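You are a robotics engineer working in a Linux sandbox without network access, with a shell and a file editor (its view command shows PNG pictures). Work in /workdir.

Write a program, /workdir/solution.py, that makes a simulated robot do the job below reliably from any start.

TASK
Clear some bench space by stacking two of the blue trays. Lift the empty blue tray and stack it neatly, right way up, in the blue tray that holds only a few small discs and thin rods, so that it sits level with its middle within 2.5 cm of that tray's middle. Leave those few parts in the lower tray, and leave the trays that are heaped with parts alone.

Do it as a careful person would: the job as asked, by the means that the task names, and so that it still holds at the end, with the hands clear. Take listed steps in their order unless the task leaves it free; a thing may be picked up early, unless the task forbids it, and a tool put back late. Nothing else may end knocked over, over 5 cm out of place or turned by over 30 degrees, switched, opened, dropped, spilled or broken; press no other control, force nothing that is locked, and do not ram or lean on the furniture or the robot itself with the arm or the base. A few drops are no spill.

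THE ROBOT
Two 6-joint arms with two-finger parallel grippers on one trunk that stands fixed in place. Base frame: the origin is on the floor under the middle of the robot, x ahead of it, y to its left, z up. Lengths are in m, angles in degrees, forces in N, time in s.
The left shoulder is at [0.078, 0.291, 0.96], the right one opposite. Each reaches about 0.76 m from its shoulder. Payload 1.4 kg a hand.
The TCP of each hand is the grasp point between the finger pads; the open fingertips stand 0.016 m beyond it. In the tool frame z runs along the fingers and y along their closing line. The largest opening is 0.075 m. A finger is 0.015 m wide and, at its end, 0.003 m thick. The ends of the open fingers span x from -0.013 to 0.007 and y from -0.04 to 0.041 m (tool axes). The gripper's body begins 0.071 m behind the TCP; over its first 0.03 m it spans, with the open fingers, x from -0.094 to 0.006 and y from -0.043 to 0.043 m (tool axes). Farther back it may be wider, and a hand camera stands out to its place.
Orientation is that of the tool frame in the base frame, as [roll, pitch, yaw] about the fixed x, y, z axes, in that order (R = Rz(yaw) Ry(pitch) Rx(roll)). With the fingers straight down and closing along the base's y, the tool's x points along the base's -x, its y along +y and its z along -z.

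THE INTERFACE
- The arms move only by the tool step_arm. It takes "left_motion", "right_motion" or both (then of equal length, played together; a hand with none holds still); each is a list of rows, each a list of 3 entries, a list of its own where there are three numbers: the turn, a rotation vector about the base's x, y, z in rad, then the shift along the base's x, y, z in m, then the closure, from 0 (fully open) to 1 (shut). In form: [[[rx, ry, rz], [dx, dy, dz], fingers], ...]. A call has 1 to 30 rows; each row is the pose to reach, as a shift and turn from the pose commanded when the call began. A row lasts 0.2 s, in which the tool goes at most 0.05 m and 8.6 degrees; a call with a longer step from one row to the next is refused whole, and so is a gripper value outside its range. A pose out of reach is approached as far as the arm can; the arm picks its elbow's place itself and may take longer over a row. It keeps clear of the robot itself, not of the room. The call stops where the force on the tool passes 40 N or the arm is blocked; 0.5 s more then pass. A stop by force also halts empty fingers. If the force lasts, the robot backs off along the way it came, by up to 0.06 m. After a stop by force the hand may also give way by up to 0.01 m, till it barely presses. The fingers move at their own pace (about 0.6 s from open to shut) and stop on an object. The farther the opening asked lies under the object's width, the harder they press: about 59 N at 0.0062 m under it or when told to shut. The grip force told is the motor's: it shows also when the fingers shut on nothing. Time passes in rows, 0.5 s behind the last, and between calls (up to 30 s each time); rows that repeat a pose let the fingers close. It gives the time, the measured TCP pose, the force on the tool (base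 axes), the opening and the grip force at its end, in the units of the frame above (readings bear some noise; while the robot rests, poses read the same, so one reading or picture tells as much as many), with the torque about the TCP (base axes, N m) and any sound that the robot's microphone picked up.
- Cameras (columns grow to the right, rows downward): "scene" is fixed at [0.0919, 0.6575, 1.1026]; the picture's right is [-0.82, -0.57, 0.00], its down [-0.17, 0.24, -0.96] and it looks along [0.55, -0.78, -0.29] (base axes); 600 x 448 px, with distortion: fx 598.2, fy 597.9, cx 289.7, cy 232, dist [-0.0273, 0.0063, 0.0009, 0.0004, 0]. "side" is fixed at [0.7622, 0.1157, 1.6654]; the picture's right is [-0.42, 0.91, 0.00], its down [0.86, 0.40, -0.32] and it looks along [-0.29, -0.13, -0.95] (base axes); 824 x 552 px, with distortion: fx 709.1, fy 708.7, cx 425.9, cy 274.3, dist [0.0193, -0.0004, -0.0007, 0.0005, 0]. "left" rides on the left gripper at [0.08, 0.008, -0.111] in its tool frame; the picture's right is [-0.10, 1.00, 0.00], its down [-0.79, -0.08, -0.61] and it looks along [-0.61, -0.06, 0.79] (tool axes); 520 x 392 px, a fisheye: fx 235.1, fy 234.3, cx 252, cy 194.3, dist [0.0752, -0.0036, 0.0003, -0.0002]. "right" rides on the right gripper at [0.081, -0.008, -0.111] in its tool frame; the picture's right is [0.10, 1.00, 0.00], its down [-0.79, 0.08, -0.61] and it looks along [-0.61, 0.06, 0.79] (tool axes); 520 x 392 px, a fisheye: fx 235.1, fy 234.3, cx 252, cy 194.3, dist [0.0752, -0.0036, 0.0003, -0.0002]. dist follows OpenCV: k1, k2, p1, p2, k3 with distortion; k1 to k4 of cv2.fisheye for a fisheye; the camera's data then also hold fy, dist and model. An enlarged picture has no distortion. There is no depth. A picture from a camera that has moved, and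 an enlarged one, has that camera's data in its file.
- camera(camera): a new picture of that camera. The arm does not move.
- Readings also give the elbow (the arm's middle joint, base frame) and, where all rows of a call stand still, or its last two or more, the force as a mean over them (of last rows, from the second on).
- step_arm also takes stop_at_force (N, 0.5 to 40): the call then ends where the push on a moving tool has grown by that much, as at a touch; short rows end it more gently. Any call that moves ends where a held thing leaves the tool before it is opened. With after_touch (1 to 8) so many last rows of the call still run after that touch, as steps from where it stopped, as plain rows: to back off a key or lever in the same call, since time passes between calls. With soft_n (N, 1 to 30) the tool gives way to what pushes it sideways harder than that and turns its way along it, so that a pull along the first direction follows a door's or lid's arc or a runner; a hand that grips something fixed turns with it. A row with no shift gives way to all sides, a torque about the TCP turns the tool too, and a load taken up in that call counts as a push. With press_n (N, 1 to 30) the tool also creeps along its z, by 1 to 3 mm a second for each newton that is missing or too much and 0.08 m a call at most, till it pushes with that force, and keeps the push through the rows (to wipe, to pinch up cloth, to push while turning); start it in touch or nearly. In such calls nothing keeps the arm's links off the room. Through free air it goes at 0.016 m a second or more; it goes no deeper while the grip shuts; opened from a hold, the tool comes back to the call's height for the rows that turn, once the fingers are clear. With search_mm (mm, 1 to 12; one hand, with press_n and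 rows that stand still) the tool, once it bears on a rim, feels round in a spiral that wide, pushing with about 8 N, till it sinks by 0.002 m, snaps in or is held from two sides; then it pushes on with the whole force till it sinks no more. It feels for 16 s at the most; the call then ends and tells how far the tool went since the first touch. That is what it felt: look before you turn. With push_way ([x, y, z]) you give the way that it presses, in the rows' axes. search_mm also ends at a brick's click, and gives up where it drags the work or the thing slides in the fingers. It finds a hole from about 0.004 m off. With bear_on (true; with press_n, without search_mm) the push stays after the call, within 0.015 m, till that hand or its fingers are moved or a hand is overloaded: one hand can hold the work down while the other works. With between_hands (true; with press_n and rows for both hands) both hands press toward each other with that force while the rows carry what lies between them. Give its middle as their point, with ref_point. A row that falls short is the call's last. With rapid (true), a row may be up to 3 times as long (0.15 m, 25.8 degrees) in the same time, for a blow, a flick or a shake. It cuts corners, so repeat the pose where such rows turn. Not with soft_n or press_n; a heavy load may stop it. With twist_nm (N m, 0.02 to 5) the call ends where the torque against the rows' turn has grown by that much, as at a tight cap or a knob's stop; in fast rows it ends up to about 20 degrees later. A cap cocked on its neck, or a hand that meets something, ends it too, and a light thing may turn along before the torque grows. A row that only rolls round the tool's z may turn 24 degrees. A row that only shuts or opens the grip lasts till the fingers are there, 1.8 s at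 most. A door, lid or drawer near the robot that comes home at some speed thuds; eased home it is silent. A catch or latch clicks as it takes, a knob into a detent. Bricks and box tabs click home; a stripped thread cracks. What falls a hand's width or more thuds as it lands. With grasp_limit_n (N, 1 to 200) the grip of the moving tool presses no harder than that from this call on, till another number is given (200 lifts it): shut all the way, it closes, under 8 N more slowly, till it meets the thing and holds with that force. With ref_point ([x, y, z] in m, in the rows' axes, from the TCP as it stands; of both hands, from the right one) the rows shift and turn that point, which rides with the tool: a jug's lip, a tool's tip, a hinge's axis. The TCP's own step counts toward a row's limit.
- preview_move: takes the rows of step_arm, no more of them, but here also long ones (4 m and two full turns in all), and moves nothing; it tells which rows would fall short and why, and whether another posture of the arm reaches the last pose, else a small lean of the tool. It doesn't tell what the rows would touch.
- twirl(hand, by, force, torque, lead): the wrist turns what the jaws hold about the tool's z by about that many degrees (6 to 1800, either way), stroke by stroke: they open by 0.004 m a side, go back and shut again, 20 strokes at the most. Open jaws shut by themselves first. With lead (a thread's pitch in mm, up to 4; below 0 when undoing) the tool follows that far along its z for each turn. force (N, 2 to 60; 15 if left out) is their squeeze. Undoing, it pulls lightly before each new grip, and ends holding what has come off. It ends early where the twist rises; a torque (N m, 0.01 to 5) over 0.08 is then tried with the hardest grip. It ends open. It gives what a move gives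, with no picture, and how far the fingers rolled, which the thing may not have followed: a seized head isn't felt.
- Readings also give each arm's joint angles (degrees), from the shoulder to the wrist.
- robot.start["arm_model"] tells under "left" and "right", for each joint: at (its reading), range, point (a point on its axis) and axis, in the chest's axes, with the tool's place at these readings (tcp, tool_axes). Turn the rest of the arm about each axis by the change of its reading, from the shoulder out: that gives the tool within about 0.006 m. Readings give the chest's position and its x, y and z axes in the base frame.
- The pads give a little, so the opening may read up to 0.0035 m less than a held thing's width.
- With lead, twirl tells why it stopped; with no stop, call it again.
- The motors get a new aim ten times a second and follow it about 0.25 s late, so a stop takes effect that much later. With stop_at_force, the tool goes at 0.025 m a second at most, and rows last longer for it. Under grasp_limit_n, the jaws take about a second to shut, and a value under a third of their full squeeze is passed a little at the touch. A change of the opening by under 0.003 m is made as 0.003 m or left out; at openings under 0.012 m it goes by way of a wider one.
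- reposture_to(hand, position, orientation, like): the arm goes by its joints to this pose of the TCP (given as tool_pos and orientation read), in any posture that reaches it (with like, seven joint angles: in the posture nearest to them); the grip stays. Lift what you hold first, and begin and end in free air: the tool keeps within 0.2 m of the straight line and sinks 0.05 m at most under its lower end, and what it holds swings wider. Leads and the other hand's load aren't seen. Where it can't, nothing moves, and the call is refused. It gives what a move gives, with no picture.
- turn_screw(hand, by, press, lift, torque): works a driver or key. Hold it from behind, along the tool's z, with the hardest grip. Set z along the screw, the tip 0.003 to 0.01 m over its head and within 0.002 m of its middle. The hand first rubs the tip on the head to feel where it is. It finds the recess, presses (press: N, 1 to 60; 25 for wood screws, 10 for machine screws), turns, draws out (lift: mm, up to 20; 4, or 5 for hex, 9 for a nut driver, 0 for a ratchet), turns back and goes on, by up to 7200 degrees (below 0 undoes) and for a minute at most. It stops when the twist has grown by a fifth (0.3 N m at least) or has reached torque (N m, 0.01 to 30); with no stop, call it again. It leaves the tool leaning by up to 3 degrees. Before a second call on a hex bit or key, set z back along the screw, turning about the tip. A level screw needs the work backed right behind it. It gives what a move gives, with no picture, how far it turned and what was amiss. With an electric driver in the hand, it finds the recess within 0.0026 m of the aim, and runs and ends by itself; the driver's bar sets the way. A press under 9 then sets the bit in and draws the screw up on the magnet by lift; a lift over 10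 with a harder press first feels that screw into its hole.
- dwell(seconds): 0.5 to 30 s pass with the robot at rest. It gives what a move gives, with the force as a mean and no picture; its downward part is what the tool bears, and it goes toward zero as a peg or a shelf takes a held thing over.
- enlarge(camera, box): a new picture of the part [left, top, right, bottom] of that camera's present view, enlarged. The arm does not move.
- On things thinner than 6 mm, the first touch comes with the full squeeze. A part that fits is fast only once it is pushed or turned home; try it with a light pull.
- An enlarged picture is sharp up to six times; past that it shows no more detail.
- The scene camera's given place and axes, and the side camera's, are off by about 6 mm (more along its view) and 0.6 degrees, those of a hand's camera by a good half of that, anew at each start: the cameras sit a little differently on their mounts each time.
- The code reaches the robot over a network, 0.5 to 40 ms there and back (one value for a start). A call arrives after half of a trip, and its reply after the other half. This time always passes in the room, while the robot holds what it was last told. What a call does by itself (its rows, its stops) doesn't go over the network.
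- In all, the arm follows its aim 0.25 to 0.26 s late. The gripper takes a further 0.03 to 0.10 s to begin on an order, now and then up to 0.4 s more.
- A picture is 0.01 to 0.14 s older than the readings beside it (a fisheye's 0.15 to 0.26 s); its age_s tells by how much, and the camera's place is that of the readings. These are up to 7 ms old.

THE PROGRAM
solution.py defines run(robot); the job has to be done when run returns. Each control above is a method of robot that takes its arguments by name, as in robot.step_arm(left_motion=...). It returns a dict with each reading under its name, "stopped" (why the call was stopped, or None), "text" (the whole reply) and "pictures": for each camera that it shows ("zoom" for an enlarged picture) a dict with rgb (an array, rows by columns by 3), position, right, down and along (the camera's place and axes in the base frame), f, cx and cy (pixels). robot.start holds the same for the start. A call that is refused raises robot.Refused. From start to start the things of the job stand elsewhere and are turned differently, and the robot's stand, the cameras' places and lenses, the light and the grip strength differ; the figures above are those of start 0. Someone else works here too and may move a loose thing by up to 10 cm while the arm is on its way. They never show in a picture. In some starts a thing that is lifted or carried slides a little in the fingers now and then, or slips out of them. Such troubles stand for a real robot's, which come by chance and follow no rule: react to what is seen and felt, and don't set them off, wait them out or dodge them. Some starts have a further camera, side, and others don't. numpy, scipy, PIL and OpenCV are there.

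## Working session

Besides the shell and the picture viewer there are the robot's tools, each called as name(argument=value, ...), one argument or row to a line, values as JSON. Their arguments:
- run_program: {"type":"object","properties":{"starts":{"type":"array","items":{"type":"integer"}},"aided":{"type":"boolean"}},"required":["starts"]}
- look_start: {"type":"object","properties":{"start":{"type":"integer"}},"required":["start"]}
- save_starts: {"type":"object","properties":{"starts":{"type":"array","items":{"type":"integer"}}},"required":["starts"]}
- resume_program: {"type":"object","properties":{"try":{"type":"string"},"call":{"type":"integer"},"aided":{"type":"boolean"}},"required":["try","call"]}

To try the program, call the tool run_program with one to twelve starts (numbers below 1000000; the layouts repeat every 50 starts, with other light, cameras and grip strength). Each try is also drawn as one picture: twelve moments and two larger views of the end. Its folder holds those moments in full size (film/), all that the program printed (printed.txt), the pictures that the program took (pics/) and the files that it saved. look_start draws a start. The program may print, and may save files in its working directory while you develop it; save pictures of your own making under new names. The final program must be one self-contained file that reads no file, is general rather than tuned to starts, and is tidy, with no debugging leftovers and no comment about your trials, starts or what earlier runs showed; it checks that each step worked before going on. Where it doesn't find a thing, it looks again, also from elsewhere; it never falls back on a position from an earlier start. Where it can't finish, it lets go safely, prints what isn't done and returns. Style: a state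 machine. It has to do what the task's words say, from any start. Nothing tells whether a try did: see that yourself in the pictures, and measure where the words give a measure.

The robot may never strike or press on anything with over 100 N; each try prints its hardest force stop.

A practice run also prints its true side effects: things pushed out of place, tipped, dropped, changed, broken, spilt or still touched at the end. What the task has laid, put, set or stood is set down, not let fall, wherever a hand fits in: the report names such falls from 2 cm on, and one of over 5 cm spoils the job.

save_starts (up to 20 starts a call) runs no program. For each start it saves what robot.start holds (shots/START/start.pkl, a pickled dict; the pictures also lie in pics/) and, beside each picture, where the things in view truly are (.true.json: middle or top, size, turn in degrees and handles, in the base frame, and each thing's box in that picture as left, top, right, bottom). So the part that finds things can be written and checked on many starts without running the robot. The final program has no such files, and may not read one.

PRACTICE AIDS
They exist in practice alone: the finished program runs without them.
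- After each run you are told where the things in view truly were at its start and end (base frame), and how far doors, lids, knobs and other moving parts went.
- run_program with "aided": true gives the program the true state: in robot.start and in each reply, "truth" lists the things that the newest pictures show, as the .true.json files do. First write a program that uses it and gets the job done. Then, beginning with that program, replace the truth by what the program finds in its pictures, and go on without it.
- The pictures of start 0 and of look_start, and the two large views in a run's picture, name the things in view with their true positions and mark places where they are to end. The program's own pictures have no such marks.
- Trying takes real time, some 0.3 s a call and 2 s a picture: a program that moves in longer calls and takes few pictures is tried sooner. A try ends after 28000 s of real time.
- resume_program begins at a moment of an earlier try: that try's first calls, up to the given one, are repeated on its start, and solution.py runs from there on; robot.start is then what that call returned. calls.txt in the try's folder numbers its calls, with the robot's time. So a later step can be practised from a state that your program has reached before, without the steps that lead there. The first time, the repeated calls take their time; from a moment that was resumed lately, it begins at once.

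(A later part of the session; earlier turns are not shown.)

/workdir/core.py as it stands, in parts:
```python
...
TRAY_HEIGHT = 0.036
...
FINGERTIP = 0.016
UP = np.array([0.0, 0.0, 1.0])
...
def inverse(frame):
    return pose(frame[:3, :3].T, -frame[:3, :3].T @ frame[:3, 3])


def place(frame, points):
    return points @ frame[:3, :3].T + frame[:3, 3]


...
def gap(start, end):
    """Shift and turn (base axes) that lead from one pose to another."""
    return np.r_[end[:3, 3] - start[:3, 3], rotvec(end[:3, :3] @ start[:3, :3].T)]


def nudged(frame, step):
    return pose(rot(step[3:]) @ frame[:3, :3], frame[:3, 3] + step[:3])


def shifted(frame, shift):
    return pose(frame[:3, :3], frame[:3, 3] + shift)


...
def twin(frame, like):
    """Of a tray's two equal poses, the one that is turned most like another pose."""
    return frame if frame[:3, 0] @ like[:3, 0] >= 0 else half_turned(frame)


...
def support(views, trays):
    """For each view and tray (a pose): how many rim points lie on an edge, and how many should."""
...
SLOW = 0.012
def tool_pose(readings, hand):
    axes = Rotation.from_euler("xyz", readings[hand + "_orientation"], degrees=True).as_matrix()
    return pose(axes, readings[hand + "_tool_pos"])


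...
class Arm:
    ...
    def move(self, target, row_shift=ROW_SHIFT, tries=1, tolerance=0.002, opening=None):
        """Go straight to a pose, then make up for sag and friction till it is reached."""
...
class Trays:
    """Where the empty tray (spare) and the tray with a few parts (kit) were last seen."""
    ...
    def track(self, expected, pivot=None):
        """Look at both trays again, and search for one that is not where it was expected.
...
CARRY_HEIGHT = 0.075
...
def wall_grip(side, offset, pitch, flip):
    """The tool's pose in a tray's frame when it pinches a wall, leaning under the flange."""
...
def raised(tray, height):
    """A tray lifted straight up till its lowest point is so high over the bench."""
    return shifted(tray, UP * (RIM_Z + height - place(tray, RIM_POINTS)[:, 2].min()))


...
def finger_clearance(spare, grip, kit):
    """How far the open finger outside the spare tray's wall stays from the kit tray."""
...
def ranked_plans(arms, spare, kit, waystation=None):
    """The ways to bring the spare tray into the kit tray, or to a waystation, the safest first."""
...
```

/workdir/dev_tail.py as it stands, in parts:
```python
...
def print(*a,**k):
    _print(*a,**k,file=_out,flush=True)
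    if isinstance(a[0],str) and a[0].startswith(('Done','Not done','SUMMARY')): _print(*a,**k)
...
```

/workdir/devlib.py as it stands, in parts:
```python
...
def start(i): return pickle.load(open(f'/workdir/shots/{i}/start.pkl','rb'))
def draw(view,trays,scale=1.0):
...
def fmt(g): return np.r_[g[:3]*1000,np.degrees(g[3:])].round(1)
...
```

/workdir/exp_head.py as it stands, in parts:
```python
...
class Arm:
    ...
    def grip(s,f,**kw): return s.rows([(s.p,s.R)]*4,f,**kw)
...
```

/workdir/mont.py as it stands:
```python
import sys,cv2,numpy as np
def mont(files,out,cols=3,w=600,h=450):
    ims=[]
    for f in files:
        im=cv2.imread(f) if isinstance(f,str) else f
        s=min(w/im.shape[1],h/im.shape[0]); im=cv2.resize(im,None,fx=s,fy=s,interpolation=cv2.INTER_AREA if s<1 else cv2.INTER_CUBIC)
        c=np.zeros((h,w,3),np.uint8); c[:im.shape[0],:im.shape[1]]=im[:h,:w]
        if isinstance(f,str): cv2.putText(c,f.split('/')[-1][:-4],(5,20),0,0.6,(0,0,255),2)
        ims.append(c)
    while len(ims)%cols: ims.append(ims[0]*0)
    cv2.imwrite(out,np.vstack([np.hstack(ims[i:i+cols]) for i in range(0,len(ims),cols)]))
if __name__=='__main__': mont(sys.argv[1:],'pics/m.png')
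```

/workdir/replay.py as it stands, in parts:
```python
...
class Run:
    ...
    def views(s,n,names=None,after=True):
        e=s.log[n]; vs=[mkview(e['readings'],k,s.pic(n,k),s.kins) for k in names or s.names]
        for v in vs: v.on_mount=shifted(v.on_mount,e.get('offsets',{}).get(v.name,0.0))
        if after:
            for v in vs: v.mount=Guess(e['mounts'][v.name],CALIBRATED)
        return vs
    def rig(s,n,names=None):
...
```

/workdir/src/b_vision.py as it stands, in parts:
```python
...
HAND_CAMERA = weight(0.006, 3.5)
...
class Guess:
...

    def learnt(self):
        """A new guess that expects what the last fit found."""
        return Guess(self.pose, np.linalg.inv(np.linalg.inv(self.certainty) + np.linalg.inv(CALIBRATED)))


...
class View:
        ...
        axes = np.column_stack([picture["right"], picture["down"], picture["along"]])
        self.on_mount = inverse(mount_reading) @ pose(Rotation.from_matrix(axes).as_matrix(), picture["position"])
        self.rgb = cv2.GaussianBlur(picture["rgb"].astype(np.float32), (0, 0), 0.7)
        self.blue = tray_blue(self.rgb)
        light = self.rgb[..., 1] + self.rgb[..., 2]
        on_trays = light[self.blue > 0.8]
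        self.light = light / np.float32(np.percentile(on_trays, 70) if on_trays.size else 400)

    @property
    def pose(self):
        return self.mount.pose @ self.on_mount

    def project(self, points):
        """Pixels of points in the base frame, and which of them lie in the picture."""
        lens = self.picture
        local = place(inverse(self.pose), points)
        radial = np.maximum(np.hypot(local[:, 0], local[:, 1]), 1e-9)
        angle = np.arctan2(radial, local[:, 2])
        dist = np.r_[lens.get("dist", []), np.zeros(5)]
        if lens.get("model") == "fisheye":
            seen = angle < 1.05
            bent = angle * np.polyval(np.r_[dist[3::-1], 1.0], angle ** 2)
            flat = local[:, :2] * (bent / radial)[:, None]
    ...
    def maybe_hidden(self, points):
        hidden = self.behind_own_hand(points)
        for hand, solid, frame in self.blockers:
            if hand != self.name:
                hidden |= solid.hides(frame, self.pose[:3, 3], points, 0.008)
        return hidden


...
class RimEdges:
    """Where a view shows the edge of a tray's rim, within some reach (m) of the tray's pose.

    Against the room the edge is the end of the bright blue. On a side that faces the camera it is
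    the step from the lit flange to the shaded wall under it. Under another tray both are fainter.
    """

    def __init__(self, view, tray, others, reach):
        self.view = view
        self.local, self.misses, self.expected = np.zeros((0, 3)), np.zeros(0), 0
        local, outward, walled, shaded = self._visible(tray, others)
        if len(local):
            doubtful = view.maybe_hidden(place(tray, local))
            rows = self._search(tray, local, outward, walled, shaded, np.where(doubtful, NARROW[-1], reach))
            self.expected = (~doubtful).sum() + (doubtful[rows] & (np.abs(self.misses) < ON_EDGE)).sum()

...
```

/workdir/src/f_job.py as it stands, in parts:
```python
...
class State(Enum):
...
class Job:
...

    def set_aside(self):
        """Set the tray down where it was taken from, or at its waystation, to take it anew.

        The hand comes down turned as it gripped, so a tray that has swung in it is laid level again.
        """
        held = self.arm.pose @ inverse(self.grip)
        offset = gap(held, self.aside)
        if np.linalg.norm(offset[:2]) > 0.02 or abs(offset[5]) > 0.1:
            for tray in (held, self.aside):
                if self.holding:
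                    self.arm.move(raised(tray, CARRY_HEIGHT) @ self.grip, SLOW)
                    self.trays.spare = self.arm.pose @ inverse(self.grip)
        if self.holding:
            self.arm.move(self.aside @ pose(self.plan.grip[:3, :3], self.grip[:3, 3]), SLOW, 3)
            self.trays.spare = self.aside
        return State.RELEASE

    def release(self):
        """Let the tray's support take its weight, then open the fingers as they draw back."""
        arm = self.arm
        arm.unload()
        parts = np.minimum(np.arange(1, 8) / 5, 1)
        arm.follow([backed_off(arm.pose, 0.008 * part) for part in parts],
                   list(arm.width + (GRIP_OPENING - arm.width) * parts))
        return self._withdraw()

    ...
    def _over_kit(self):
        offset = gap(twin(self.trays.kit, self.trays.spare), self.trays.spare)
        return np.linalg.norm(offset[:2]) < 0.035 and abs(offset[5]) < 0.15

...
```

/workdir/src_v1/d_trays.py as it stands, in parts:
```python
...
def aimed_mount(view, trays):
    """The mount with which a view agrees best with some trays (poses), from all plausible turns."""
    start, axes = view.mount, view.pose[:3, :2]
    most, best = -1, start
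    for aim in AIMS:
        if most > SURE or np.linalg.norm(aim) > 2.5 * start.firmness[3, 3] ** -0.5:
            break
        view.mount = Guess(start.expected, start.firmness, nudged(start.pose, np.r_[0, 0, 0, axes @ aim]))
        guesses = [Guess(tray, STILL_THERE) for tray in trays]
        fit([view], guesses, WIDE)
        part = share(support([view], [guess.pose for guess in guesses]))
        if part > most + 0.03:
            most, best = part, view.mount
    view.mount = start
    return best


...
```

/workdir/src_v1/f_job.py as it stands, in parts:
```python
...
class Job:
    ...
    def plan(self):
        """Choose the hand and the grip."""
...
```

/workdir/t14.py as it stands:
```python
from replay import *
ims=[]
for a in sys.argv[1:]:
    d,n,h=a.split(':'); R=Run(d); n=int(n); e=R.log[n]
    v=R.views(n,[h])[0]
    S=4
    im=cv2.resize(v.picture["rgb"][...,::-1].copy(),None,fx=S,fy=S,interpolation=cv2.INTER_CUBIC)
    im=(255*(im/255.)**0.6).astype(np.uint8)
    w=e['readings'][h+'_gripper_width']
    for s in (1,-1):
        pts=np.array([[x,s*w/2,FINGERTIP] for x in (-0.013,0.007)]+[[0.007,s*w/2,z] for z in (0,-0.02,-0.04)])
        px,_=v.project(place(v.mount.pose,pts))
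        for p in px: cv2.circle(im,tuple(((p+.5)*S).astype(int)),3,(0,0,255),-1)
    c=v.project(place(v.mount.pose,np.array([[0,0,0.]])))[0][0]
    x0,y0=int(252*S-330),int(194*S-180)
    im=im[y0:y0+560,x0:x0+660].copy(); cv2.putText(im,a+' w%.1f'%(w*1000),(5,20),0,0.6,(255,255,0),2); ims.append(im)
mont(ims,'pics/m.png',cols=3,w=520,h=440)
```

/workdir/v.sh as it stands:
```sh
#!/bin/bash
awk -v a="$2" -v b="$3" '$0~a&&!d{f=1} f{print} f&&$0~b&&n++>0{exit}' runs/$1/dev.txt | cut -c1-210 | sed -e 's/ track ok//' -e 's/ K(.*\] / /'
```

```bash
cd /workdir; sed -n '/^ALIGN/,$p' runs/024_start8/dev.txt | head -22 | cut -c1-230 | sed -e 's/ track ok//'; tail -8 runs/024_start8/dev.txt | cut -c1-230; echo;  sed -n '/^INSERT/,$p' runs/024_start3/dev.txt | head -52 | cut -c1-170 | sed -e 's/ track ok//'
```

```text
ALIGN t=44
  #10 0.3s S(463 166 829 y152.6 t9.1)[462 167 829 y153 t9] K(456 163 786 y152.3 t0.0)[454 166 786 y152 t0] 1.00 1.00
    right swing 22  grip [ -0. 147.   5.] z [ 0.09 -0.79 -0.6 ] err [ 1.3  0.1  0.6  0.3  0.1 -2.1] w 0.0078 rel [-5.1 -6.1 42.8  7.2  5.5  0.3] corners [ -0.1  32.8 -18.3  14.6]
ALIGN t=49
  #11 0.3s S(465 166 830 y151.3 t8.0)[463 167 831 y151 t8] K(456 164 786 y151.9 t0.0)[454 167 786 y152 t0] 1.00 0.99
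    right swing 34  grip [ -2. 149.   3.] z [ 0.12 -0.89 -0.43] err [ 1.2 -0.9  3.2  0.7  0.8 -1.5] w 0.0065 rel [-7.5 -6.1 44.1  6.8  4.2 -0.5] corners [  0.   31.  -14.1  16.9]
ALIGN t=53
  #12 0.3s S(466 163 828 y150.9 t7.1)[464 164 828 y151 t7] K(456 165 786 y151.7 t0.0)[454 167 786 y152 t0] 1.00 1.00
    right swing 43  grip [ -3. 151.   2.] z [ 0.14 -0.95 -0.29] err [ 2.2 -3.4  3.5  0.8  1.4 -1.3] w 0.0051 rel [-9.5 -3.3 41.3  5.6  4.3 -0.8] corners [  0.1  25.4 -14.2  11.1]
ALIGN t=58
  #13 0.4s S(465 165 827 y151.3 t6.8)[463 166 828 y151 t7] K(456 165 786 y151.6 t0.0)[454 168 786 y152 t0] 1.00 1.00
    right swing 50  grip [ -0. 151.   0.] z [ 0.14 -0.98 -0.16] err [ 0.5 -1.1  3.8 -0.4  1.6 -1.3] w 0.0041 rel [-8.  -3.7 41.3  5.5  4.1 -0.4] corners [  0.   24.8 -13.7  11.1]
ALIGN t=62
  #14 0.3s S(456 167 817 y152.1 t8.4)[454 168 817 y152 t8] K(457 170 786 y151.9 t0.0)[455 173 786 y152 t0] 1.00 0.96
    right swing 62  grip [ -1. 149.  -5.] z [ 0.15 -0.99  0.04] err [ 0.6  0.1  0.4  1.5  1.4 -0.5] w 0.0032 rel [-1.1  2.2 30.8  8.1  2.2  0.3] corners [-19.5  17.1 -26.7  10. ]
ALIGN t=66
    TEXT ['right hand out of reach, approached as far as the arm can: row 3 (row 3: joint 4 at its end (1 is at the shoulder); short by 0.001 m and 5.0 degrees)']
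    TEXT ['right hand out of reach, approached as far as the arm can: row 2 (row 2: joint 4 at its end (1 is at the shoulder); short by 0.001 m and 3.0 degrees)']
    TEXT ['right hand out of reach, approached as far as the arm can: row 2 (row 2: joint 4 at its end (1 is at the shoulder); short by 0.003 m and 4.0 degrees)']
  #15 0.3s S(461 172 823 y152.8 t8.2)[459 173 823 y153 t8] K(460 172 786 y152.1 t0.0)[458 174 786 y152 t0] 1.00 0.98
    right swing 64  grip [ -0. 149.  -5.] z [ 0.14 -0.99  0.08] err [-0.3  0.4  0.9  1.4  1.8 -0.4] w 0.003 rel [-1.2 -1.3 36.8  7.6  3.1  0.7] corners [-11.2  23.5 -21.2  13.5]
ALIGN t=70
    right swing 65  grip [ -1. 151.  -4.] z [ 0.13 -0.99  0.1 ] err [-0.1 -3.4  1.7  1.3  2.  -0.6] w 0.003 rel [-11.8 -14.1  51.6   4.8   5.4   3.1] corners [13.4 35.9 -4.2 18.4]
GIVE_UP t=135
SET_ASIDE t=135
    TEXT ['right hand out of reach, approached as far as the arm can: row 9 (row 9: joint 4 at its end (1 is at the shoulder); short by 0.012 m and 1.0 degrees)']
    STOPPED stopped in row 22 (right hand): the held thing left the tool; the commanded pose is now the measured one
RELEASE t=144
Not done: the empty tray could not be seen to sit level in the tray with the few parts.
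SUMMARY SURV:1 CHOO:1 APPR:1 GRAS:1 LIFT:1 CARR:2 ALIG:25 fails 0 swings ['l1']

INSERT t=166
  #32 0.3s S(369 137 814 y128.1 t0.4)[372 142 815 y128 t1] K(369 135 786 y128.0 t0.0)[372 142 786 y128 t0] 1.00 1.00
    left swing 2  grip [ 97.  -5. -10.] z [-0.47  0.26 -0.84] err [-0.5 -3.8  3.7 -1.3 -0.3 -1.5] w 0.0078 rel [ 1.5 -1.4 28.1  0.2  0.3  0.1] corners [-7.7 -7.  -8.8 -8.
RELEASE t=178
SURVEY t=185
  #33 0.3s S(367 140 813 y128.7 t0.7)[370 145 814 y128 t1] K(367 139 785 y127.4 t0.0)[369 146 786 y128 t0] 1.00 1.00
Done: the empty tray sits level in the tray with the few parts.
SUMMARY SURV:6 CHOO:5 APPR:5 GRAS:5 LIFT:2 CARR:3 ALIG:2 INSE:2 RELE:2 fails 0 swings ['l1', 'l2', 'i2']
```

View /workdir/runs/024_start8/film.png

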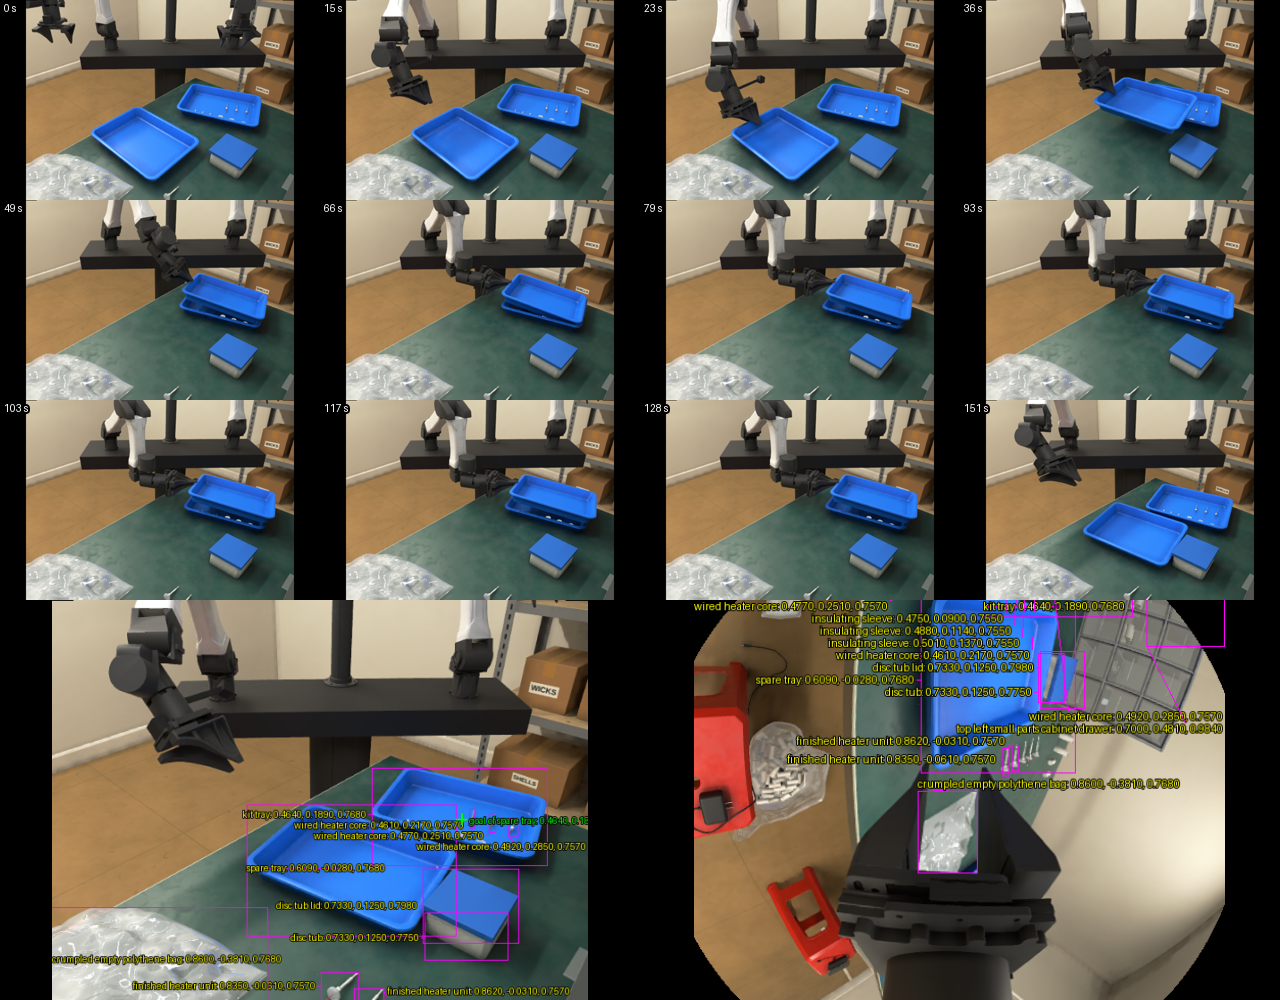

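```bash
cd /workdir; sed -n '/FORCED/,$p' runs/024_start3/dev.txt | head -48 | cut -c1-150 | sed -e 's/ track ok//'
```

```text
    FORCED BAD SEAT
  #13 0.3s S(353 156 824 y126.9 t1.6)[356 161 825 y127 t2] K(360 146 786 y127.5 t0.0)[363 152 786 y128 t0] 0.99 1.00
RELEASE t=69
SURVEY t=76
  #14 0.3s S(356 154 811 y127.4 t7.4)[357 161 811 y127 t7] K(361 146 785 y127.3 t0.0)[363 152 786 y127 t0] 1.00 1.00
CHOOSE t=81
    left swing 0  grip [98. -4. -9.] z [-0.5   0.26 -0.83] err [-0.4 -2.7  0.6 -0.9  0.7 -0.7] w 0.0332
APPROACH t=81
  #15 0.4s S(356 154 810 y127.5 t7.5)[357 161 811 y127 t7] K(360 145 786 y127.3 t0.0)[363 152 786 y127 t0] 0.99 1.00
GRASP t=88
  #16 0.9s S(356 154 810 y127.4 t7.4)[357 161 811 y127 t7] K(360 146 786 y127.4 t0.0)[363 152 786 y127 t0] 1.00 1.00
  #17 0.3s S(358 151 810 y127.3 t7.2)[359 158 811 y127 t7] K(360 145 786 y127.3 t0.0)[363 152 786 y127 t0] 1.00 1.00
  #18 0.4s S(360 148 810 y127.8 t7.1)[361 155 811 y127 t7] K(362 144 786 y127.2 t0.0)[364 150 786 y127 t0] 1.00 1.00
  #19 0.4s S(363 142 810 y128.3 t7.2)[364 149 811 y128 t7] K(365 138 786 y127.6 t0.0)[368 145 786 y128 t0] 1.00 1.00
  #20 0.4s S(366 137 811 y128.6 t7.6)[367 144 812 y128 t8] K(368 133 786 y127.9 t0.0)[371 140 786 y128 t0] 1.00 1.00
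    left swing 0  grip [98. -4. -9.] z [-0.5   0.26 -0.83] err [-9.1  9.4  1.7 -3.5 -1.7 -1.1] w 0.0203
SURVEY t=109
  #21 0.3s S(366 138 811 y128.6 t7.2)[367 145 811 y128 t7] K(368 134 786 y128.0 t0.0)[371 140 786 y128 t0] 1.00 1.00
CHOOSE t=114
    left swing 0  grip [98. -4. -9.] z [-0.5   0.26 -0.83] err [-3.8 -1.4  0.6 -0.8  0.3 -1.5] w 0.0332
APPROACH t=114
  #22 0.6s S(366 138 810 y128.5 t7.2)[367 145 811 y128 t7] K(369 133 786 y128.1 t0.0)[371 140 786 y128 t0] 0.99 1.00
GRASP t=120
  #23 0.3s S(366 138 810 y128.5 t7.2)[367 145 811 y128 t7] K(369 133 786 y128.1 t0.0)[371 140 786 y128 t0] 1.00 1.00
    STOPPED stopped in row 3 (left hand): the force on the tool passed its limit at 48 N (the readings are from after the stop); the commanded pose is
    left swing 0  grip [98. -4. -9.] z [-0.5   0.26 -0.83] err [-6.2  5.5  3.4 -2.8 -1.4 -1.1] w 0.0332
SURVEY t=131
  #24 0.3s S(366 137 811 y128.7 t7.2)[367 144 811 y128 t7] K(368 133 786 y127.8 t0.0)[371 139 786 y128 t0] 1.00 1.00
CHOOSE t=136
    left swing 0  grip [98. -4. -9.] z [-0.5   0.26 -0.83] err [-1.2 -4.8  1.7 -0.4  0.5 -1.2] w 0.0332
APPROACH t=136
  #25 0.4s S(366 137 811 y128.6 t7.2)[367 144 811 y128 t7] K(368 133 786 y127.9 t0.0)[371 139 786 y128 t0] 0.99 1.00
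GRASP t=142
  #26 0.4s S(366 136 811 y128.5 t7.2)[367 144 811 y128 t7] K(368 133 786 y127.9 t0.0)[371 139 786 y128 t0] 1.00 1.00
  #27 0.4s S(366 137 810 y128.6 t7.2)[367 144 811 y128 t7] K(368 133 786 y127.9 t0.0)[371 139 786 y128 t0] 1.00 1.00
  #28 0.4s S(366 137 810 y128.6 t7.1)[367 144 811 y128 t7] K(368 133 786 y128.0 t0.0)[371 139 786 y128 t0] 1.00 1.00
    left swing 0  grip [98. -4. -9.] z [-0.5   0.26 -0.83] err [-0.8 -4.3  3.2 -1.7 -0.3 -1.4] w 0.0078
LIFT t=156
  #29 0.4s S(364 138 864 y129.1 t0.9)[366 142 866 y129 t1] K(368 134 786 y128.1 t0.0)[371 139 786 y128 t0] 0.97 1.00
    left swing 2  grip [ 98.  -8. -10.] z [-0.47  0.27 -0.84] err [ 0.1 -2.2  3.2 -1.5 -0.1 -2.1] w 0.0078
CARRY t=159
  #30 0.4s S(371 134 863 y128.1 t0.4)[372 139 864 y128 t1] K(368 133 786 y128.0 t0.0)[371 139 786 y128 t0] 0.98 1.00
    left swing 1  grip [ 97.  -6. -10.] z [-0.48  0.26 -0.84] err [-0.  -2.1  3.  -1.6 -0.2 -1.5] w 0.0078
ALIGN t=162
  #31 0.3s S(364 125 846 y127.4 t5.1)[366 128 847 y127 t5] K(369 132 786 y127.8 t0.0)[371 139 786 y128 t0] 0.98 1.00
    left swing 1  grip [ 97.  -5. -10.] z [-0.48  0.26 -0.84] err [-0.5 -3.6  3.8 -1.1 -0.4 -1.5] w 0.0078 rel [-3.   7.7 60.   3.   4.1 -0.3] corners
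INSERT t=166
  #32 0.3s S(369 137 814 y128.1 t0.4)[372 142 815 y128 t1] K(369 135 786 y128.0 t0.0)[372 142 786 y128 t0] 1.00 1.00
```

```bash
cd /workdir; cat > t20.py <<'E'
from replay import *
for a in sys.argv[1:]:
    d,n=a.split(':'); R=Run(d); e=R.log[int(n)]; rig=R.rig(int(n)); sp,kit=e['spare'],e['kit']
    rel=inverse(twin(kit,sp))@sp; print(a,fmt(gap(np.eye(4),rel)),[round(finger_clearance(sp,wall_grip(s,0,0,1),kit)*1000,1) for s in range(4)])
    P=ranked_plans(rig.arms.values(),sp,kit); seen=set()
    for k,p in enumerate(P):
        key=(p.arm.hand,tuple(np.round(p.grip[:2,3]*10)))
        if key not in seen: seen.add(key); print('  ',k,p.arm.hand,(p.grip[:3,3]*1000).round(),p.grip[:3,2],'clear %.1f'%(finger_clearance(sp,p.grip,kit)*1000))
E
python t20.py 024_start3:14 024_start0:8 024_start4:10 021_start25:21; grep -A3 FORCED runs/024_start[04]/dev.txt | cut -c1-180; grep -A1 "^SURVEY" runs/024_start[04]/dev.txt | grep '#' | cut -c1-150
```

```text
024_start3:14 [ 9.5 -1.  25.6  0.2 -7.4  0.1] [np.float64(9.8), np.float64(-3.8), np.float64(-16.6), np.float64(-5.0)]
   0 left [98. -4. -9.] [-0.497  0.259 -0.828] clear 6.7
   7 right [ 20. 134.  -8.] [-0.    -0.515 -0.857] clear -1.2
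   9 left [ 24. 133.  -9.] [-0.259 -0.497 -0.828] clear -1.0
024_start0:8 [ 3.5  0.6 26.5  0.1 -7.3  0. ] [np.float64(10.5), np.float64(-3.1), np.float64(-14.4), np.float64(-4.4)]
   0 left [99.  0. -8.] [-0.515  0.    -0.857] clear 10.5
   13 right [ 20. 134.  -8.] [-0.    -0.515 -0.857] clear -1.3
   14 left [ 24. 133.  -9.] [-0.259 -0.497 -0.828] clear -0.4
024_start4:10 [-17.3  14.7  37.6  -0.4   0.4  -1.8] [np.float64(7.7), np.float64(8.1), np.float64(10.2), np.float64(9.2)]
   0 right [-99.   0.  -8.] [ 0.515 -0.    -0.857] clear 10.2
   3 left [98.  4. -9.] [-0.497 -0.259 -0.828] clear 6.1
   6 left [-98.   8. -10.] [ 0.446 -0.5   -0.742] clear 7.6
   15 right [ -4. 133.  -9.] [ 0.259 -0.497 -0.828] clear 7.1
   24 left [ -4. 133.  -9.] [ 0.259 -0.497 -0.828] clear 6.0
021_start25:21 [-142.3  -27.6   26.4   -0.5  -16.5    2.7] [np.float64(27.4), np.float64(15.2), np.float64(121.6), np.float64(33.4)]
   0 left [99.  0. -8.] [-0.515  0.    -0.857] clear 27.4
   2 right [  4. 133.  -9.] [-0.259 -0.497 -0.828] clear 11.4
   12 left [  8. 133. -10.] [-0.5   -0.446 -0.742] clear 18.6
   19 right [-98.  28. -10.] [ 0.446 -0.5   -0.742] clear 120.5
   21 right [ 98.  28. -10.] [-0.446 -0.5   -0.742] clear 23.7
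runs/024_start0/dev.txt:    FORCED DROP
runs/024_start0/dev.txt-    left swing 1  grip [100.   8.  -8.] z [-0.51 -0.26 -0.82] err [-3.1 -3.2 -1.2  2.  -0.1  1. ] w 0.0
runs/024_start0/dev.txt-SET_ASIDE t=45
runs/024_start0/dev.txt-RELEASE t=45
--
runs/024_start4/dev.txt:    FORCED BAD SEAT
runs/024_start4/dev.txt-  #10 track ok 0.3s S(386 152 824 y77.0 t0.5)[389 153 824 y77 t1] K(404 166 786 y78.8 t0.0)[407 167 786 y79 t0] 1.00 1.00
runs/024_start4/dev.txt-RELEASE t=48
runs/024_start4/dev.txt-SURVEY t=56
runs/024_start0/dev.txt-  #1 identify ok 1.9s S(626 -127 786 y135.1 t0.1)[627 -125 786 y135 t0] K(502 178 786 y141.6 t0.1)[504 182 786 y141 t0] 1.00 1
runs/024_start0/dev.txt-  #8 track ok 3.6s S(502 179 812 y141.7 t7.3)[502 183 811 y142 t7] K(505 177 785 y141.6 t0.0)[507 180 786 y142 t0] 1.00 1.00
runs/024_start0/dev.txt-  #20 track ok 0.3s S(488 176 815 y143.5 t0.6)[490 179 814 y144 t1] K(488 176 785 y143.7 t0.0)[490 179 786 y144 t0] 1.00 1.00
runs/024_start4/dev.txt-  #1 identify ok 2.0s S(609 -134 786 y135.0 t0.0)[613 -134 786 y135 t0] K(412 156 786 y74.1 t0.1)[414 157 786 y74 t0] 1.00 1.0
runs/024_start4/dev.txt-  #11 track ok 0.3s S(387 152 822 y76.9 t0.3)[389 153 822 y77 t0] K(404 166 786 y78.7 t0.0)[407 167 786 y79 t0] 1.00 1.00
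runs/024_start4/dev.txt-  #20 track ok 0.5s S(406 164 815 y78.5 t0.3)[409 165 814 y79 t0] K(405 166 786 y78.3 t0.0)[408 165 786 y79 t0] 1.00 1.00
```

```bash
cd /workdir; python t14.py 024_start3:16:left 024_start3:17:left 024_start3:18:left 024_start3:19:left 024_start3:20:left 024_start3:28:left; python - <<'E'
from replay import *
R=Run('024_start3')
for n in (15,16,17,18,19,20,23,26,27,28):
    e=R.log[n]; r=e['readings']; tool=nudged(tool_pose(r,'left'),e['errors']['left']); g=inverse(e['spare'])@tool; w=r['left_gripper_width']
    tips=np.array([[x,s*w/2,FINGERTIP] for s in (1,-1) for x in (-0.007,0.007)])
    k=place(inverse(twin(e['kit'],e['spare']))@tool,tips)
    print(n,(place(g,tips)[:,[0,2]]*1000).round().ravel(),'kit',(k[:2,[0,2]]*1000).round().ravel(),'err',fmt(e['errors']['left']),'F',r['left_ft_force'])
E
```

```text
15 [155.  33. 157.  36. 127.  52. 129.  55.] kit [159.  78. 160.  81.] err [-7.1  8.4  1.1 -3.1 -1.9 -1. ] F [0.1, 0.5, 2.3]
16 [124.  -1. 126.   2.  96.  16.  98.  19.] kit [133.  40. 134.  43.] err [-7.1  8.4  1.1 -3.1 -1.9 -1. ] F [-1.0, 0.2, -1.3]
17 [109. -26. 110. -22.  80.  -9.  82.  -6.] kit [117.  13. 118.  16.] err [-7.2  4.9  2.3 -3.  -1.6 -0.6] F [0.6, 1.6, 0.1]
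18 [106. -31. 108. -28.  89. -20.  91. -17.] kit [114.   7. 116.  11.] err [-8.5  8.2  1.8 -3.4 -1.8 -0.9] F [-1.1, 0.9, 1.1]
19 [105. -32. 107. -29.  88. -21.  90. -18.] kit [113.   6. 115.  10.] err [-9.   8.6  1.9 -3.3 -1.6 -1. ] F [0.0, 2.3, -0.8]
20 [106. -32. 108. -29.  88. -22.  90. -19.] kit [113.   7. 115.  11.] err [-9.1  9.4  1.7 -3.5 -1.7 -1.1] F [0.7, 2.7, -1.1]
23 [117.   5. 118.   8.  88.  21.  90.  25.] kit [120.  44. 121.  48.] err [-6.2  5.5  3.4 -2.8 -1.4 -1.1] F [1.0, 1.2, 1.6]
26 [124.  -2. 126.   1.  96.  15.  98.  18.] kit [128.  38. 129.  42.] err [ 0.2 -3.5  3.2 -1.7 -0.4 -1.4] F [-1.5, 0.6, -0.2]
27 [108. -26. 110. -23.  80.  -9.  82.  -6.] kit [115.  13. 116.  16.] err [-1.4 -4.2  3.5 -1.7 -0.3 -1.3] F [0.3, 1.4, 1.6]
28 [ 97. -30.  98. -27.  79. -20.  81. -17.] kit [104.   7. 106.  10.] err [-0.8 -4.3  3.2 -1.7 -0.3 -1.4] F [1.5, 0.9, 0.7]
```

View /workdir/pics/m.png

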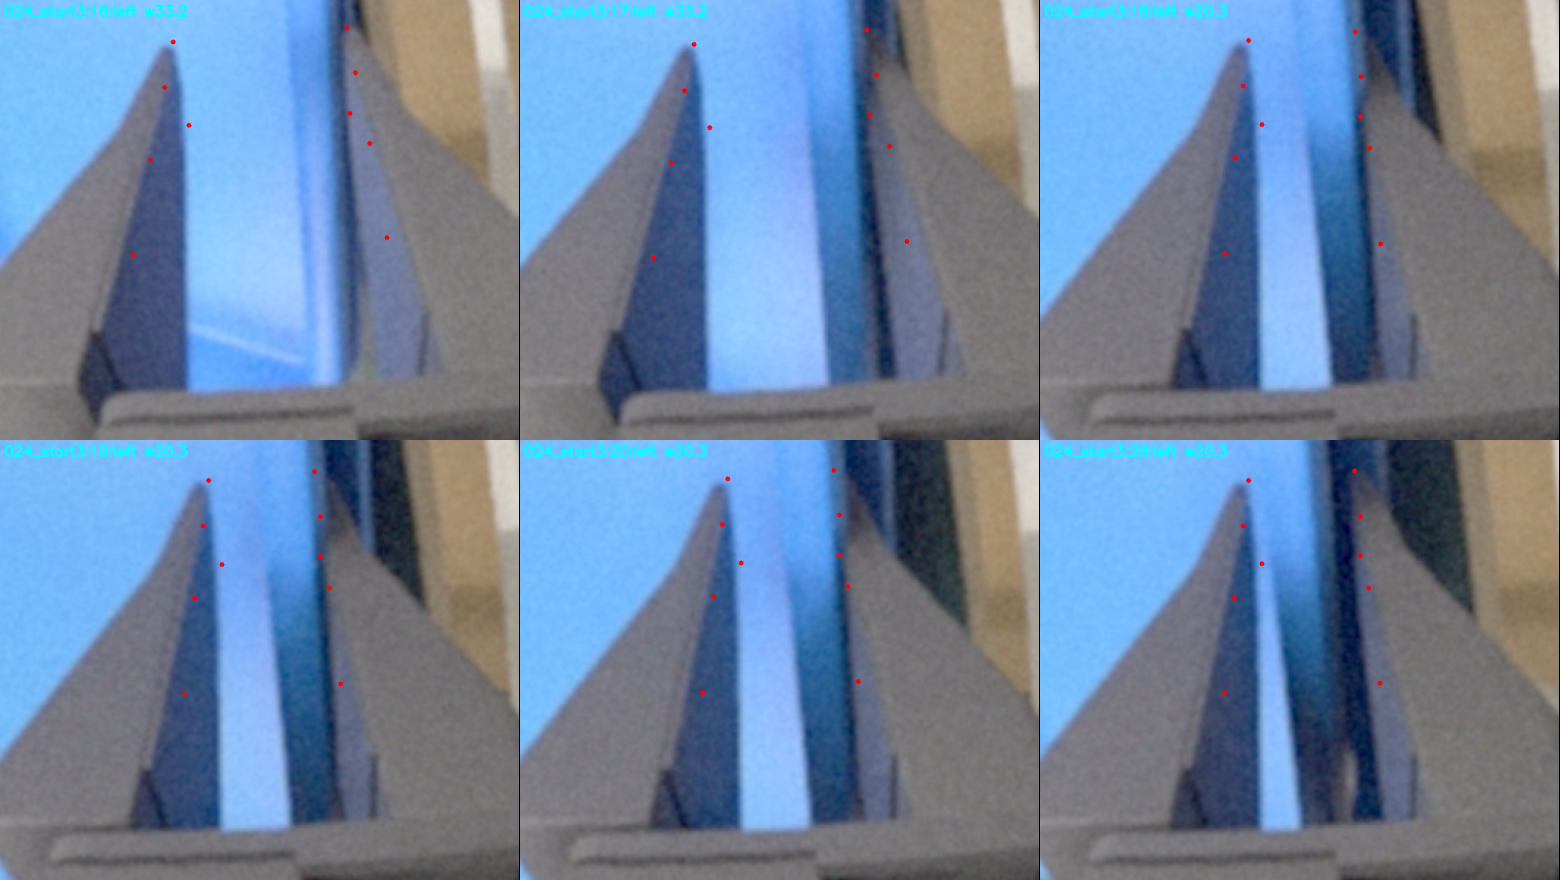

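```bash
cd /workdir; cat > t21.py <<'E'
from replay import *
ims=[]
for a in sys.argv[1:]:
    d,n,h=a.split(':'); R=Run(d); n=int(n); e=R.log[n]; v=R.views(n,[h])[0]
    c=support([v],[e['spare'],e['kit']]); im=draw(v,[e['spare'],e['kit']],2)[:560,100:940].copy()
    cv2.putText(im,'%s %s'%(a,c.ravel()),(5,20),0,0.6,(0,0,255),2); ims.append(im)
mont(ims,'pics/m.png',cols=2,w=780,h=520)
E
python t21.py 024_start3:15:left 024_start3:19:left 024_start3:25:left 024_start3:28:left
```

```text
(no output)
```

View /workdir/pics/m.png

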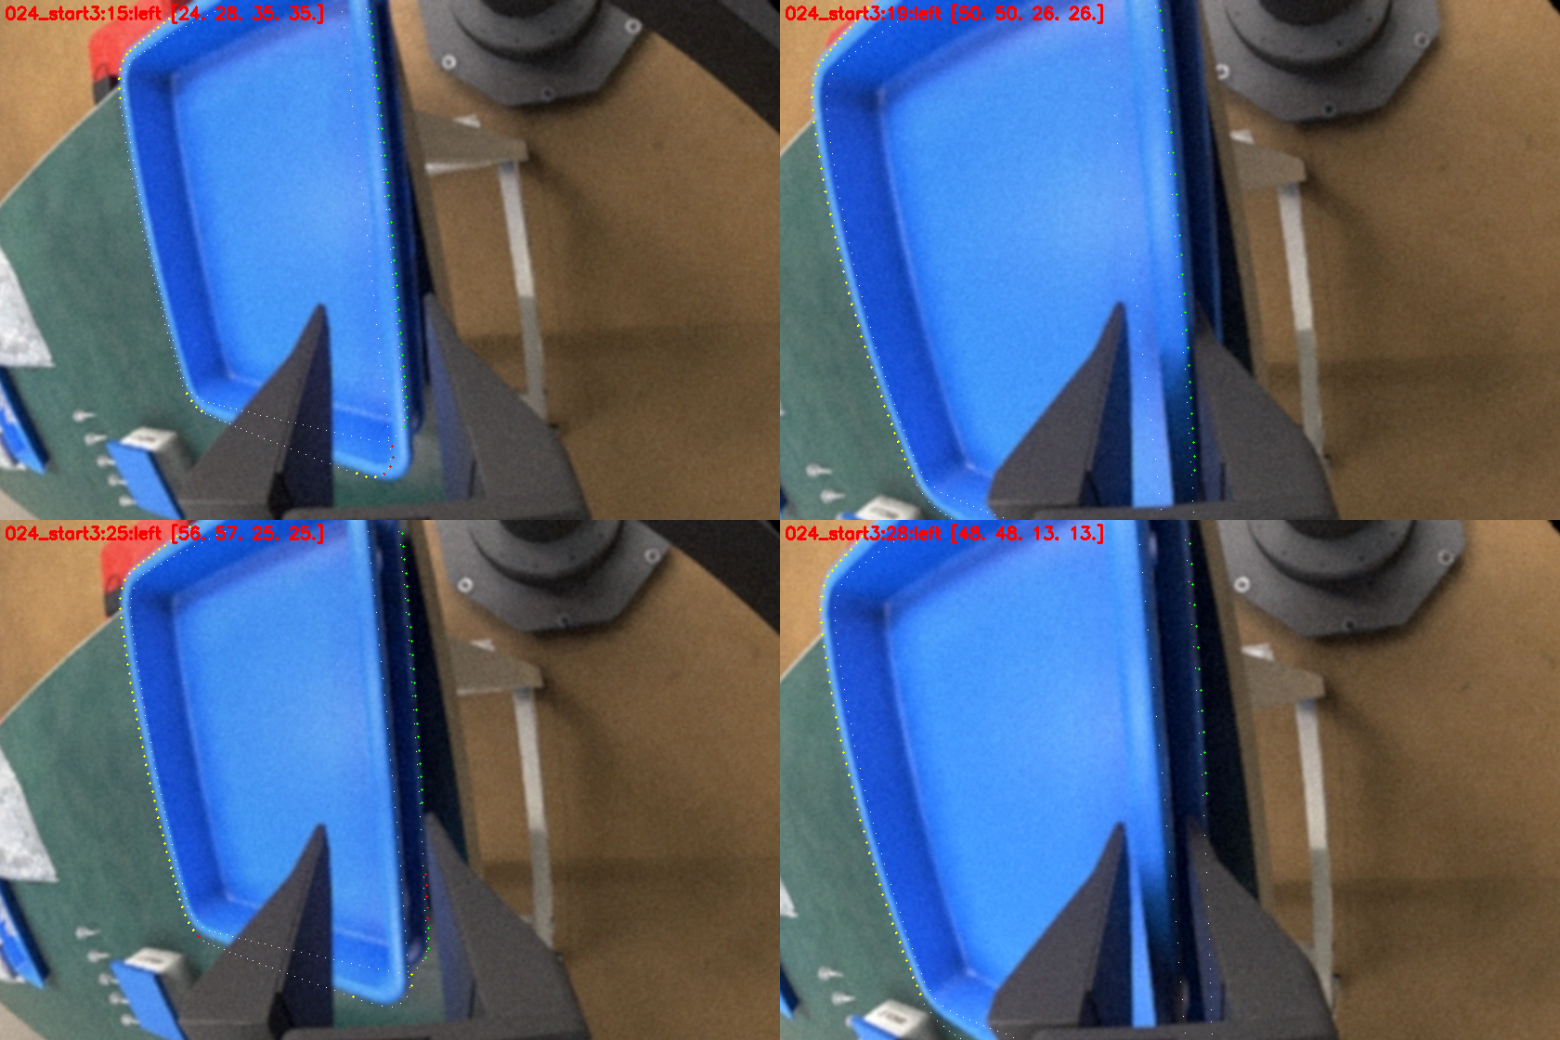

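```bash
cd /workdir; cat t7.py; cat > t22.py <<'E'
from replay import *
names=['scene','right','left'] if '-n' in sys.argv else None
for a in sys.argv[1:]:
    if a[0]=='-': continue
    d,n0,n1,h=a.split(':'); R=Run(d); n0=int(n0)
    rig=R.rig(n0,names and [k for k in names]); T=Trays(rig); T.spare,T.kit=R.log[n0]['before']
    for n in range(n0,int(n1)+1):
        e=R.log[n]; rig.robot.n=n; ok=T.track(T.spare if e['args'][1:]==() else e['args'][0],*e['args'][1:])
        print(d,n,ok,'now',fmt(rig.arms[h].error),'was',fmt(e['errors'][h]))
E
python - <<'E'
p='/workdir/src/b_vision.py'; s=open(p).read()
s=s.replace('''            doubtful = view.maybe_hidden(place(tray, local))
''','''            doubtful = view.maybe_hidden(place(tray, local)) | (shaded & (view.mount.firmness is HAND_CAMERA))
''')
open(p,'w').write(s)
E
python t22.py 024_start3:14:28:left 024_start0:8:12:left 024_start4:11:15:right
```

```text
from replay import *
def rel_true(e):
    s,k=e['truth']['spare tray'],e['truth']['kit tray']
    return (np.array(s['centre'])-k['centre'])*1000, s['tilt']
def replay(d,names=None,verbose=True):
    R=Run(d); out=[]
    rig=R.rig(1,names); T=Trays(rig)
    for n,e in R.log.items():
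        rig.robot.n=n; t=time.time()
        vs=[]
        tv=Rig.take_views
        def tk(self): vs[:]=tv(self); return vs
        Rig.take_views=tk
        ok=T.identify() if e['what']=='identify' else T.track(*e['args'])
        Rig.take_views=tv
        t=time.time()-t
        if T.spare is None: print(n,'FAIL'); continue
        c=support(vs,[T.spare,T.kit]); r,tl=rel_true(e); est=(T.spare-T.kit)[:3,3]*1000
        out.append((ok,np.linalg.norm(r[:2])<30 and r[2]<50,*(est-r),tilt_of(T.spare)-tl,share(c[:,0]),share(c[:,1])))
        if verbose or not ok: print(d,n,'ok' if ok else 'FAIL','%.1fs'%t,'rel',r.round(0),tl,'err',(est-r).round(1),'tilt %.1f'%tilt_of(T.spare),' '.join('%s %d/%d %d/%d' % (x.name[:2], *c[k].ravel()) for k,x in enumerate(vs)))
    return np.array(out,float)
if __name__=='__main__':
    a=sys.argv[1:]; names=None; q='-q' in a
    if '-n' in a: names=['scene','right','left']
    for d in a:
        if d[0]!='-':
            o=replay(d,names,not q); near=o[:,1]>0
            if q: print(d,'ok %d/%d'%(o[:,0].sum(),len(o)),'near: max|err|',np.abs(o[near,2:6]).max(0).round(1) if near.any() else None,'mean',o[near,2:5].mean(0).round(1) if near.any() else None,'min share',o[:,6:].min(0).round(2),'far max',np.abs(o[~near,2:6]).max(0).round(1))
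024_start3 14 True now [-0.4 -2.7  0.6 -0.9  0.7 -0.7] was [-0.4 -2.7  0.6 -0.9  0.7 -0.7]
024_start3 15 True now [ 0.7 -4.6  4.4 -1.2 -0.7 -1.3] was [-7.1  8.4  1.1 -3.1 -1.9 -1. ]
024_start3 16 True now [ 0.7 -4.6  4.4 -1.2 -0.7 -1.3] was [-7.1  8.4  1.1 -3.1 -1.9 -1. ]
024_start3 17 True now [-0.8 -4.1  2.7 -1.9 -0.4 -1.2] was [-7.2  4.9  2.3 -3.  -1.6 -0.6]
024_start3 18 True now [-0.1 -3.6  3.2 -1.9 -0.1 -1.5] was [-8.5  8.2  1.8 -3.4 -1.8 -0.9]
024_start3 19 True now [-0.8 -3.   2.8 -1.9 -0.  -1.6] was [-9.   8.6  1.9 -3.3 -1.6 -1. ]
024_start3 20 True now [-1.4 -3.4  2.8 -1.9 -0.1 -1.4] was [-9.1  9.4  1.7 -3.5 -1.7 -1.1]
024_start3 21 True now [-3.8 -1.4  0.6 -0.8  0.3 -1.5] was [-3.8 -1.4  0.6 -0.8  0.3 -1.5]
024_start3 22 True now [-0.2 -5.   5.1 -1.2 -0.4 -1.2] was [-9.7 12.8 -0.7 -3.9 -2.4 -1.4]
024_start3 23 True now [-1.2 -3.9  2.8 -1.7 -0.4 -1.2] was [-6.2  5.5  3.4 -2.8 -1.4 -1.1]
024_start3 24 True now [-1.4 -4.6  1.6 -0.4  0.5 -1.2] was [-1.2 -4.8  1.7 -0.4  0.5 -1.2]
024_start3 25 True now [ 0.1 -4.7  5.1 -1.2 -0.4 -1.3] was [ 0.1 -4.7  5.1 -1.2 -0.4 -1.3]
024_start3 26 True now [ 0.2 -3.5  3.2 -1.7 -0.4 -1.4] was [ 0.2 -3.5  3.2 -1.7 -0.4 -1.4]
024_start3 27 True now [-1.4 -4.2  3.5 -1.7 -0.3 -1.3] was [-1.4 -4.2  3.5 -1.7 -0.3 -1.3]
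024_start3 28 True now [-0.8 -4.3  3.2 -1.7 -0.3 -1.4] was [-0.8 -4.3  3.2 -1.7 -0.3 -1.4]
024_start0 8 True now [-2.6 -0.6  0.1  1.7  0.3  1.3] was [-2.5 -0.6  0.1  1.7  0.3  1.3]
024_start0 9 True now [-2.9 -3.6 -0.2  2.2  1.1  0.4] was [-2.9 -3.6 -0.2  2.2  1.1  0.4]
024_start0 10 True now [-3.6 -2.5 -0.9  2.1  1.   0.7] was [-3.6 -2.5 -0.9  2.1  1.   0.7]
024_start0 11 True now [-2.3 -1.  -2.1  1.9  0.9  0.9] was [-2.3 -1.  -2.1  1.9  0.9  0.9]
024_start0 12 True now [-1.2 -0.6 -1.9  1.8  0.9  0.5] was [-1.2 -0.7 -1.9  1.8  0.9  0.5]
024_start4 11 True now [-0.4  8.2 -2.7  1.1  1.8 -0.5] was [-0.4  8.2 -2.7  1.1  1.8 -0.5]
024_start4 12 True now [-2.6 -4.9  0.1 -0.9  2.  -1. ] was [-2.6 -4.9  0.1 -0.9  2.  -1. ]
024_start4 13 True now [-2.2 -4.4  0.7 -1.6  2.2 -1.3] was [-2.2 -4.5  0.7 -1.6  2.2 -1.3]
024_start4 14 True now [-0.5 -2.8 -0.8 -1.7  2.1 -1.9] was [-0.5 -2.8 -0.8 -1.7  2.1 -1.9]
024_start4 15 True now [-0.4 -2.7 -0.9 -1.7  2.1 -1.8] was [-0.4 -2.7 -0.9 -1.7  2.1 -1.8]
```

```bash
cd /workdir; python - <<'E'
p='/workdir/src/b_vision.py'; s=open(p).read()
s=s.replace("(shaded & (view.mount.firmness is HAND_CAMERA))","(shaded & (view.mount.play > 0.02))")
s=s.replace('''    def learnt(self):
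''','''    @property
    def play(self):
        """By how much (rad) the pose is likely to be turned from the expected one."""
        return self.firmness[3, 3] ** -0.5

    def learnt(self):
''')
s=s.replace('''    the step from the lit flange to the shaded wall under it. Under another tray both are fainter.
''','''    the step from the lit flange to the shaded wall under it. Under another tray both are fainter,
    and a camera whose aim is still loose would mistake the upper tray's edge for them.
''')
open(p,'w').write(s)
p='/workdir/src/d_trays.py'; s=open(p).read()
s=s.replace("2.5 * start.firmness[3, 3] ** -0.5","2.5 * start.play")
open(p,'w').write(s)
p='/workdir/src/f_job.py'; s=open(p).read()
a=s.index("    def set_aside(self):"); b=s.index("    def release(self):")
s=s[:a]+'''    def set_aside(self):
        """Set the tray down to take it anew: on the kit tray if it is over that, else at its former place.

        The hand leans as it did when it gripped, so a tray that has swung in it is laid level again.
        """
        spare, kit = self.trays.spare, self.trays.kit
        goal = shifted(twin(kit, spare), UP * TRAY_HEIGHT) if self._over_kit() else self.aside
        stops = [goal @ pose(self.plan.grip[:3, :3], self.grip[:3, 3])]
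        if not (self._over_kit() or is_over(spare, goal)):
            high = raised(spare, CARRY_HEIGHT) @ self.grip
            stops[:0] = high, shifted(stops[0], UP * max((high - stops[0])[2, 3], 0))
        for stop in stops:
            if self.holding:
                self.arm.move(stop, SLOW, 2)
                self.trays.spare = self.arm.pose @ inverse(self.grip)
        if self.holding:
            self.trays.spare = goal
        return State.RELEASE

'''+s[b:]
open(p,'w').write(s)
E
python t21.py 024_start3:16:left 024_start3:26:left; grep -n "_over_kit" src/f_job.py
```

```text
122:        return State.ALIGN if self._over_kit() else State.CARRY
132:        if not self._over_kit():
153:        goal = shifted(twin(kit, spare), UP * TRAY_HEIGHT) if self._over_kit() else self.aside
155:        if not (self._over_kit() or is_over(spare, goal)):
225:    def _over_kit(self):
```

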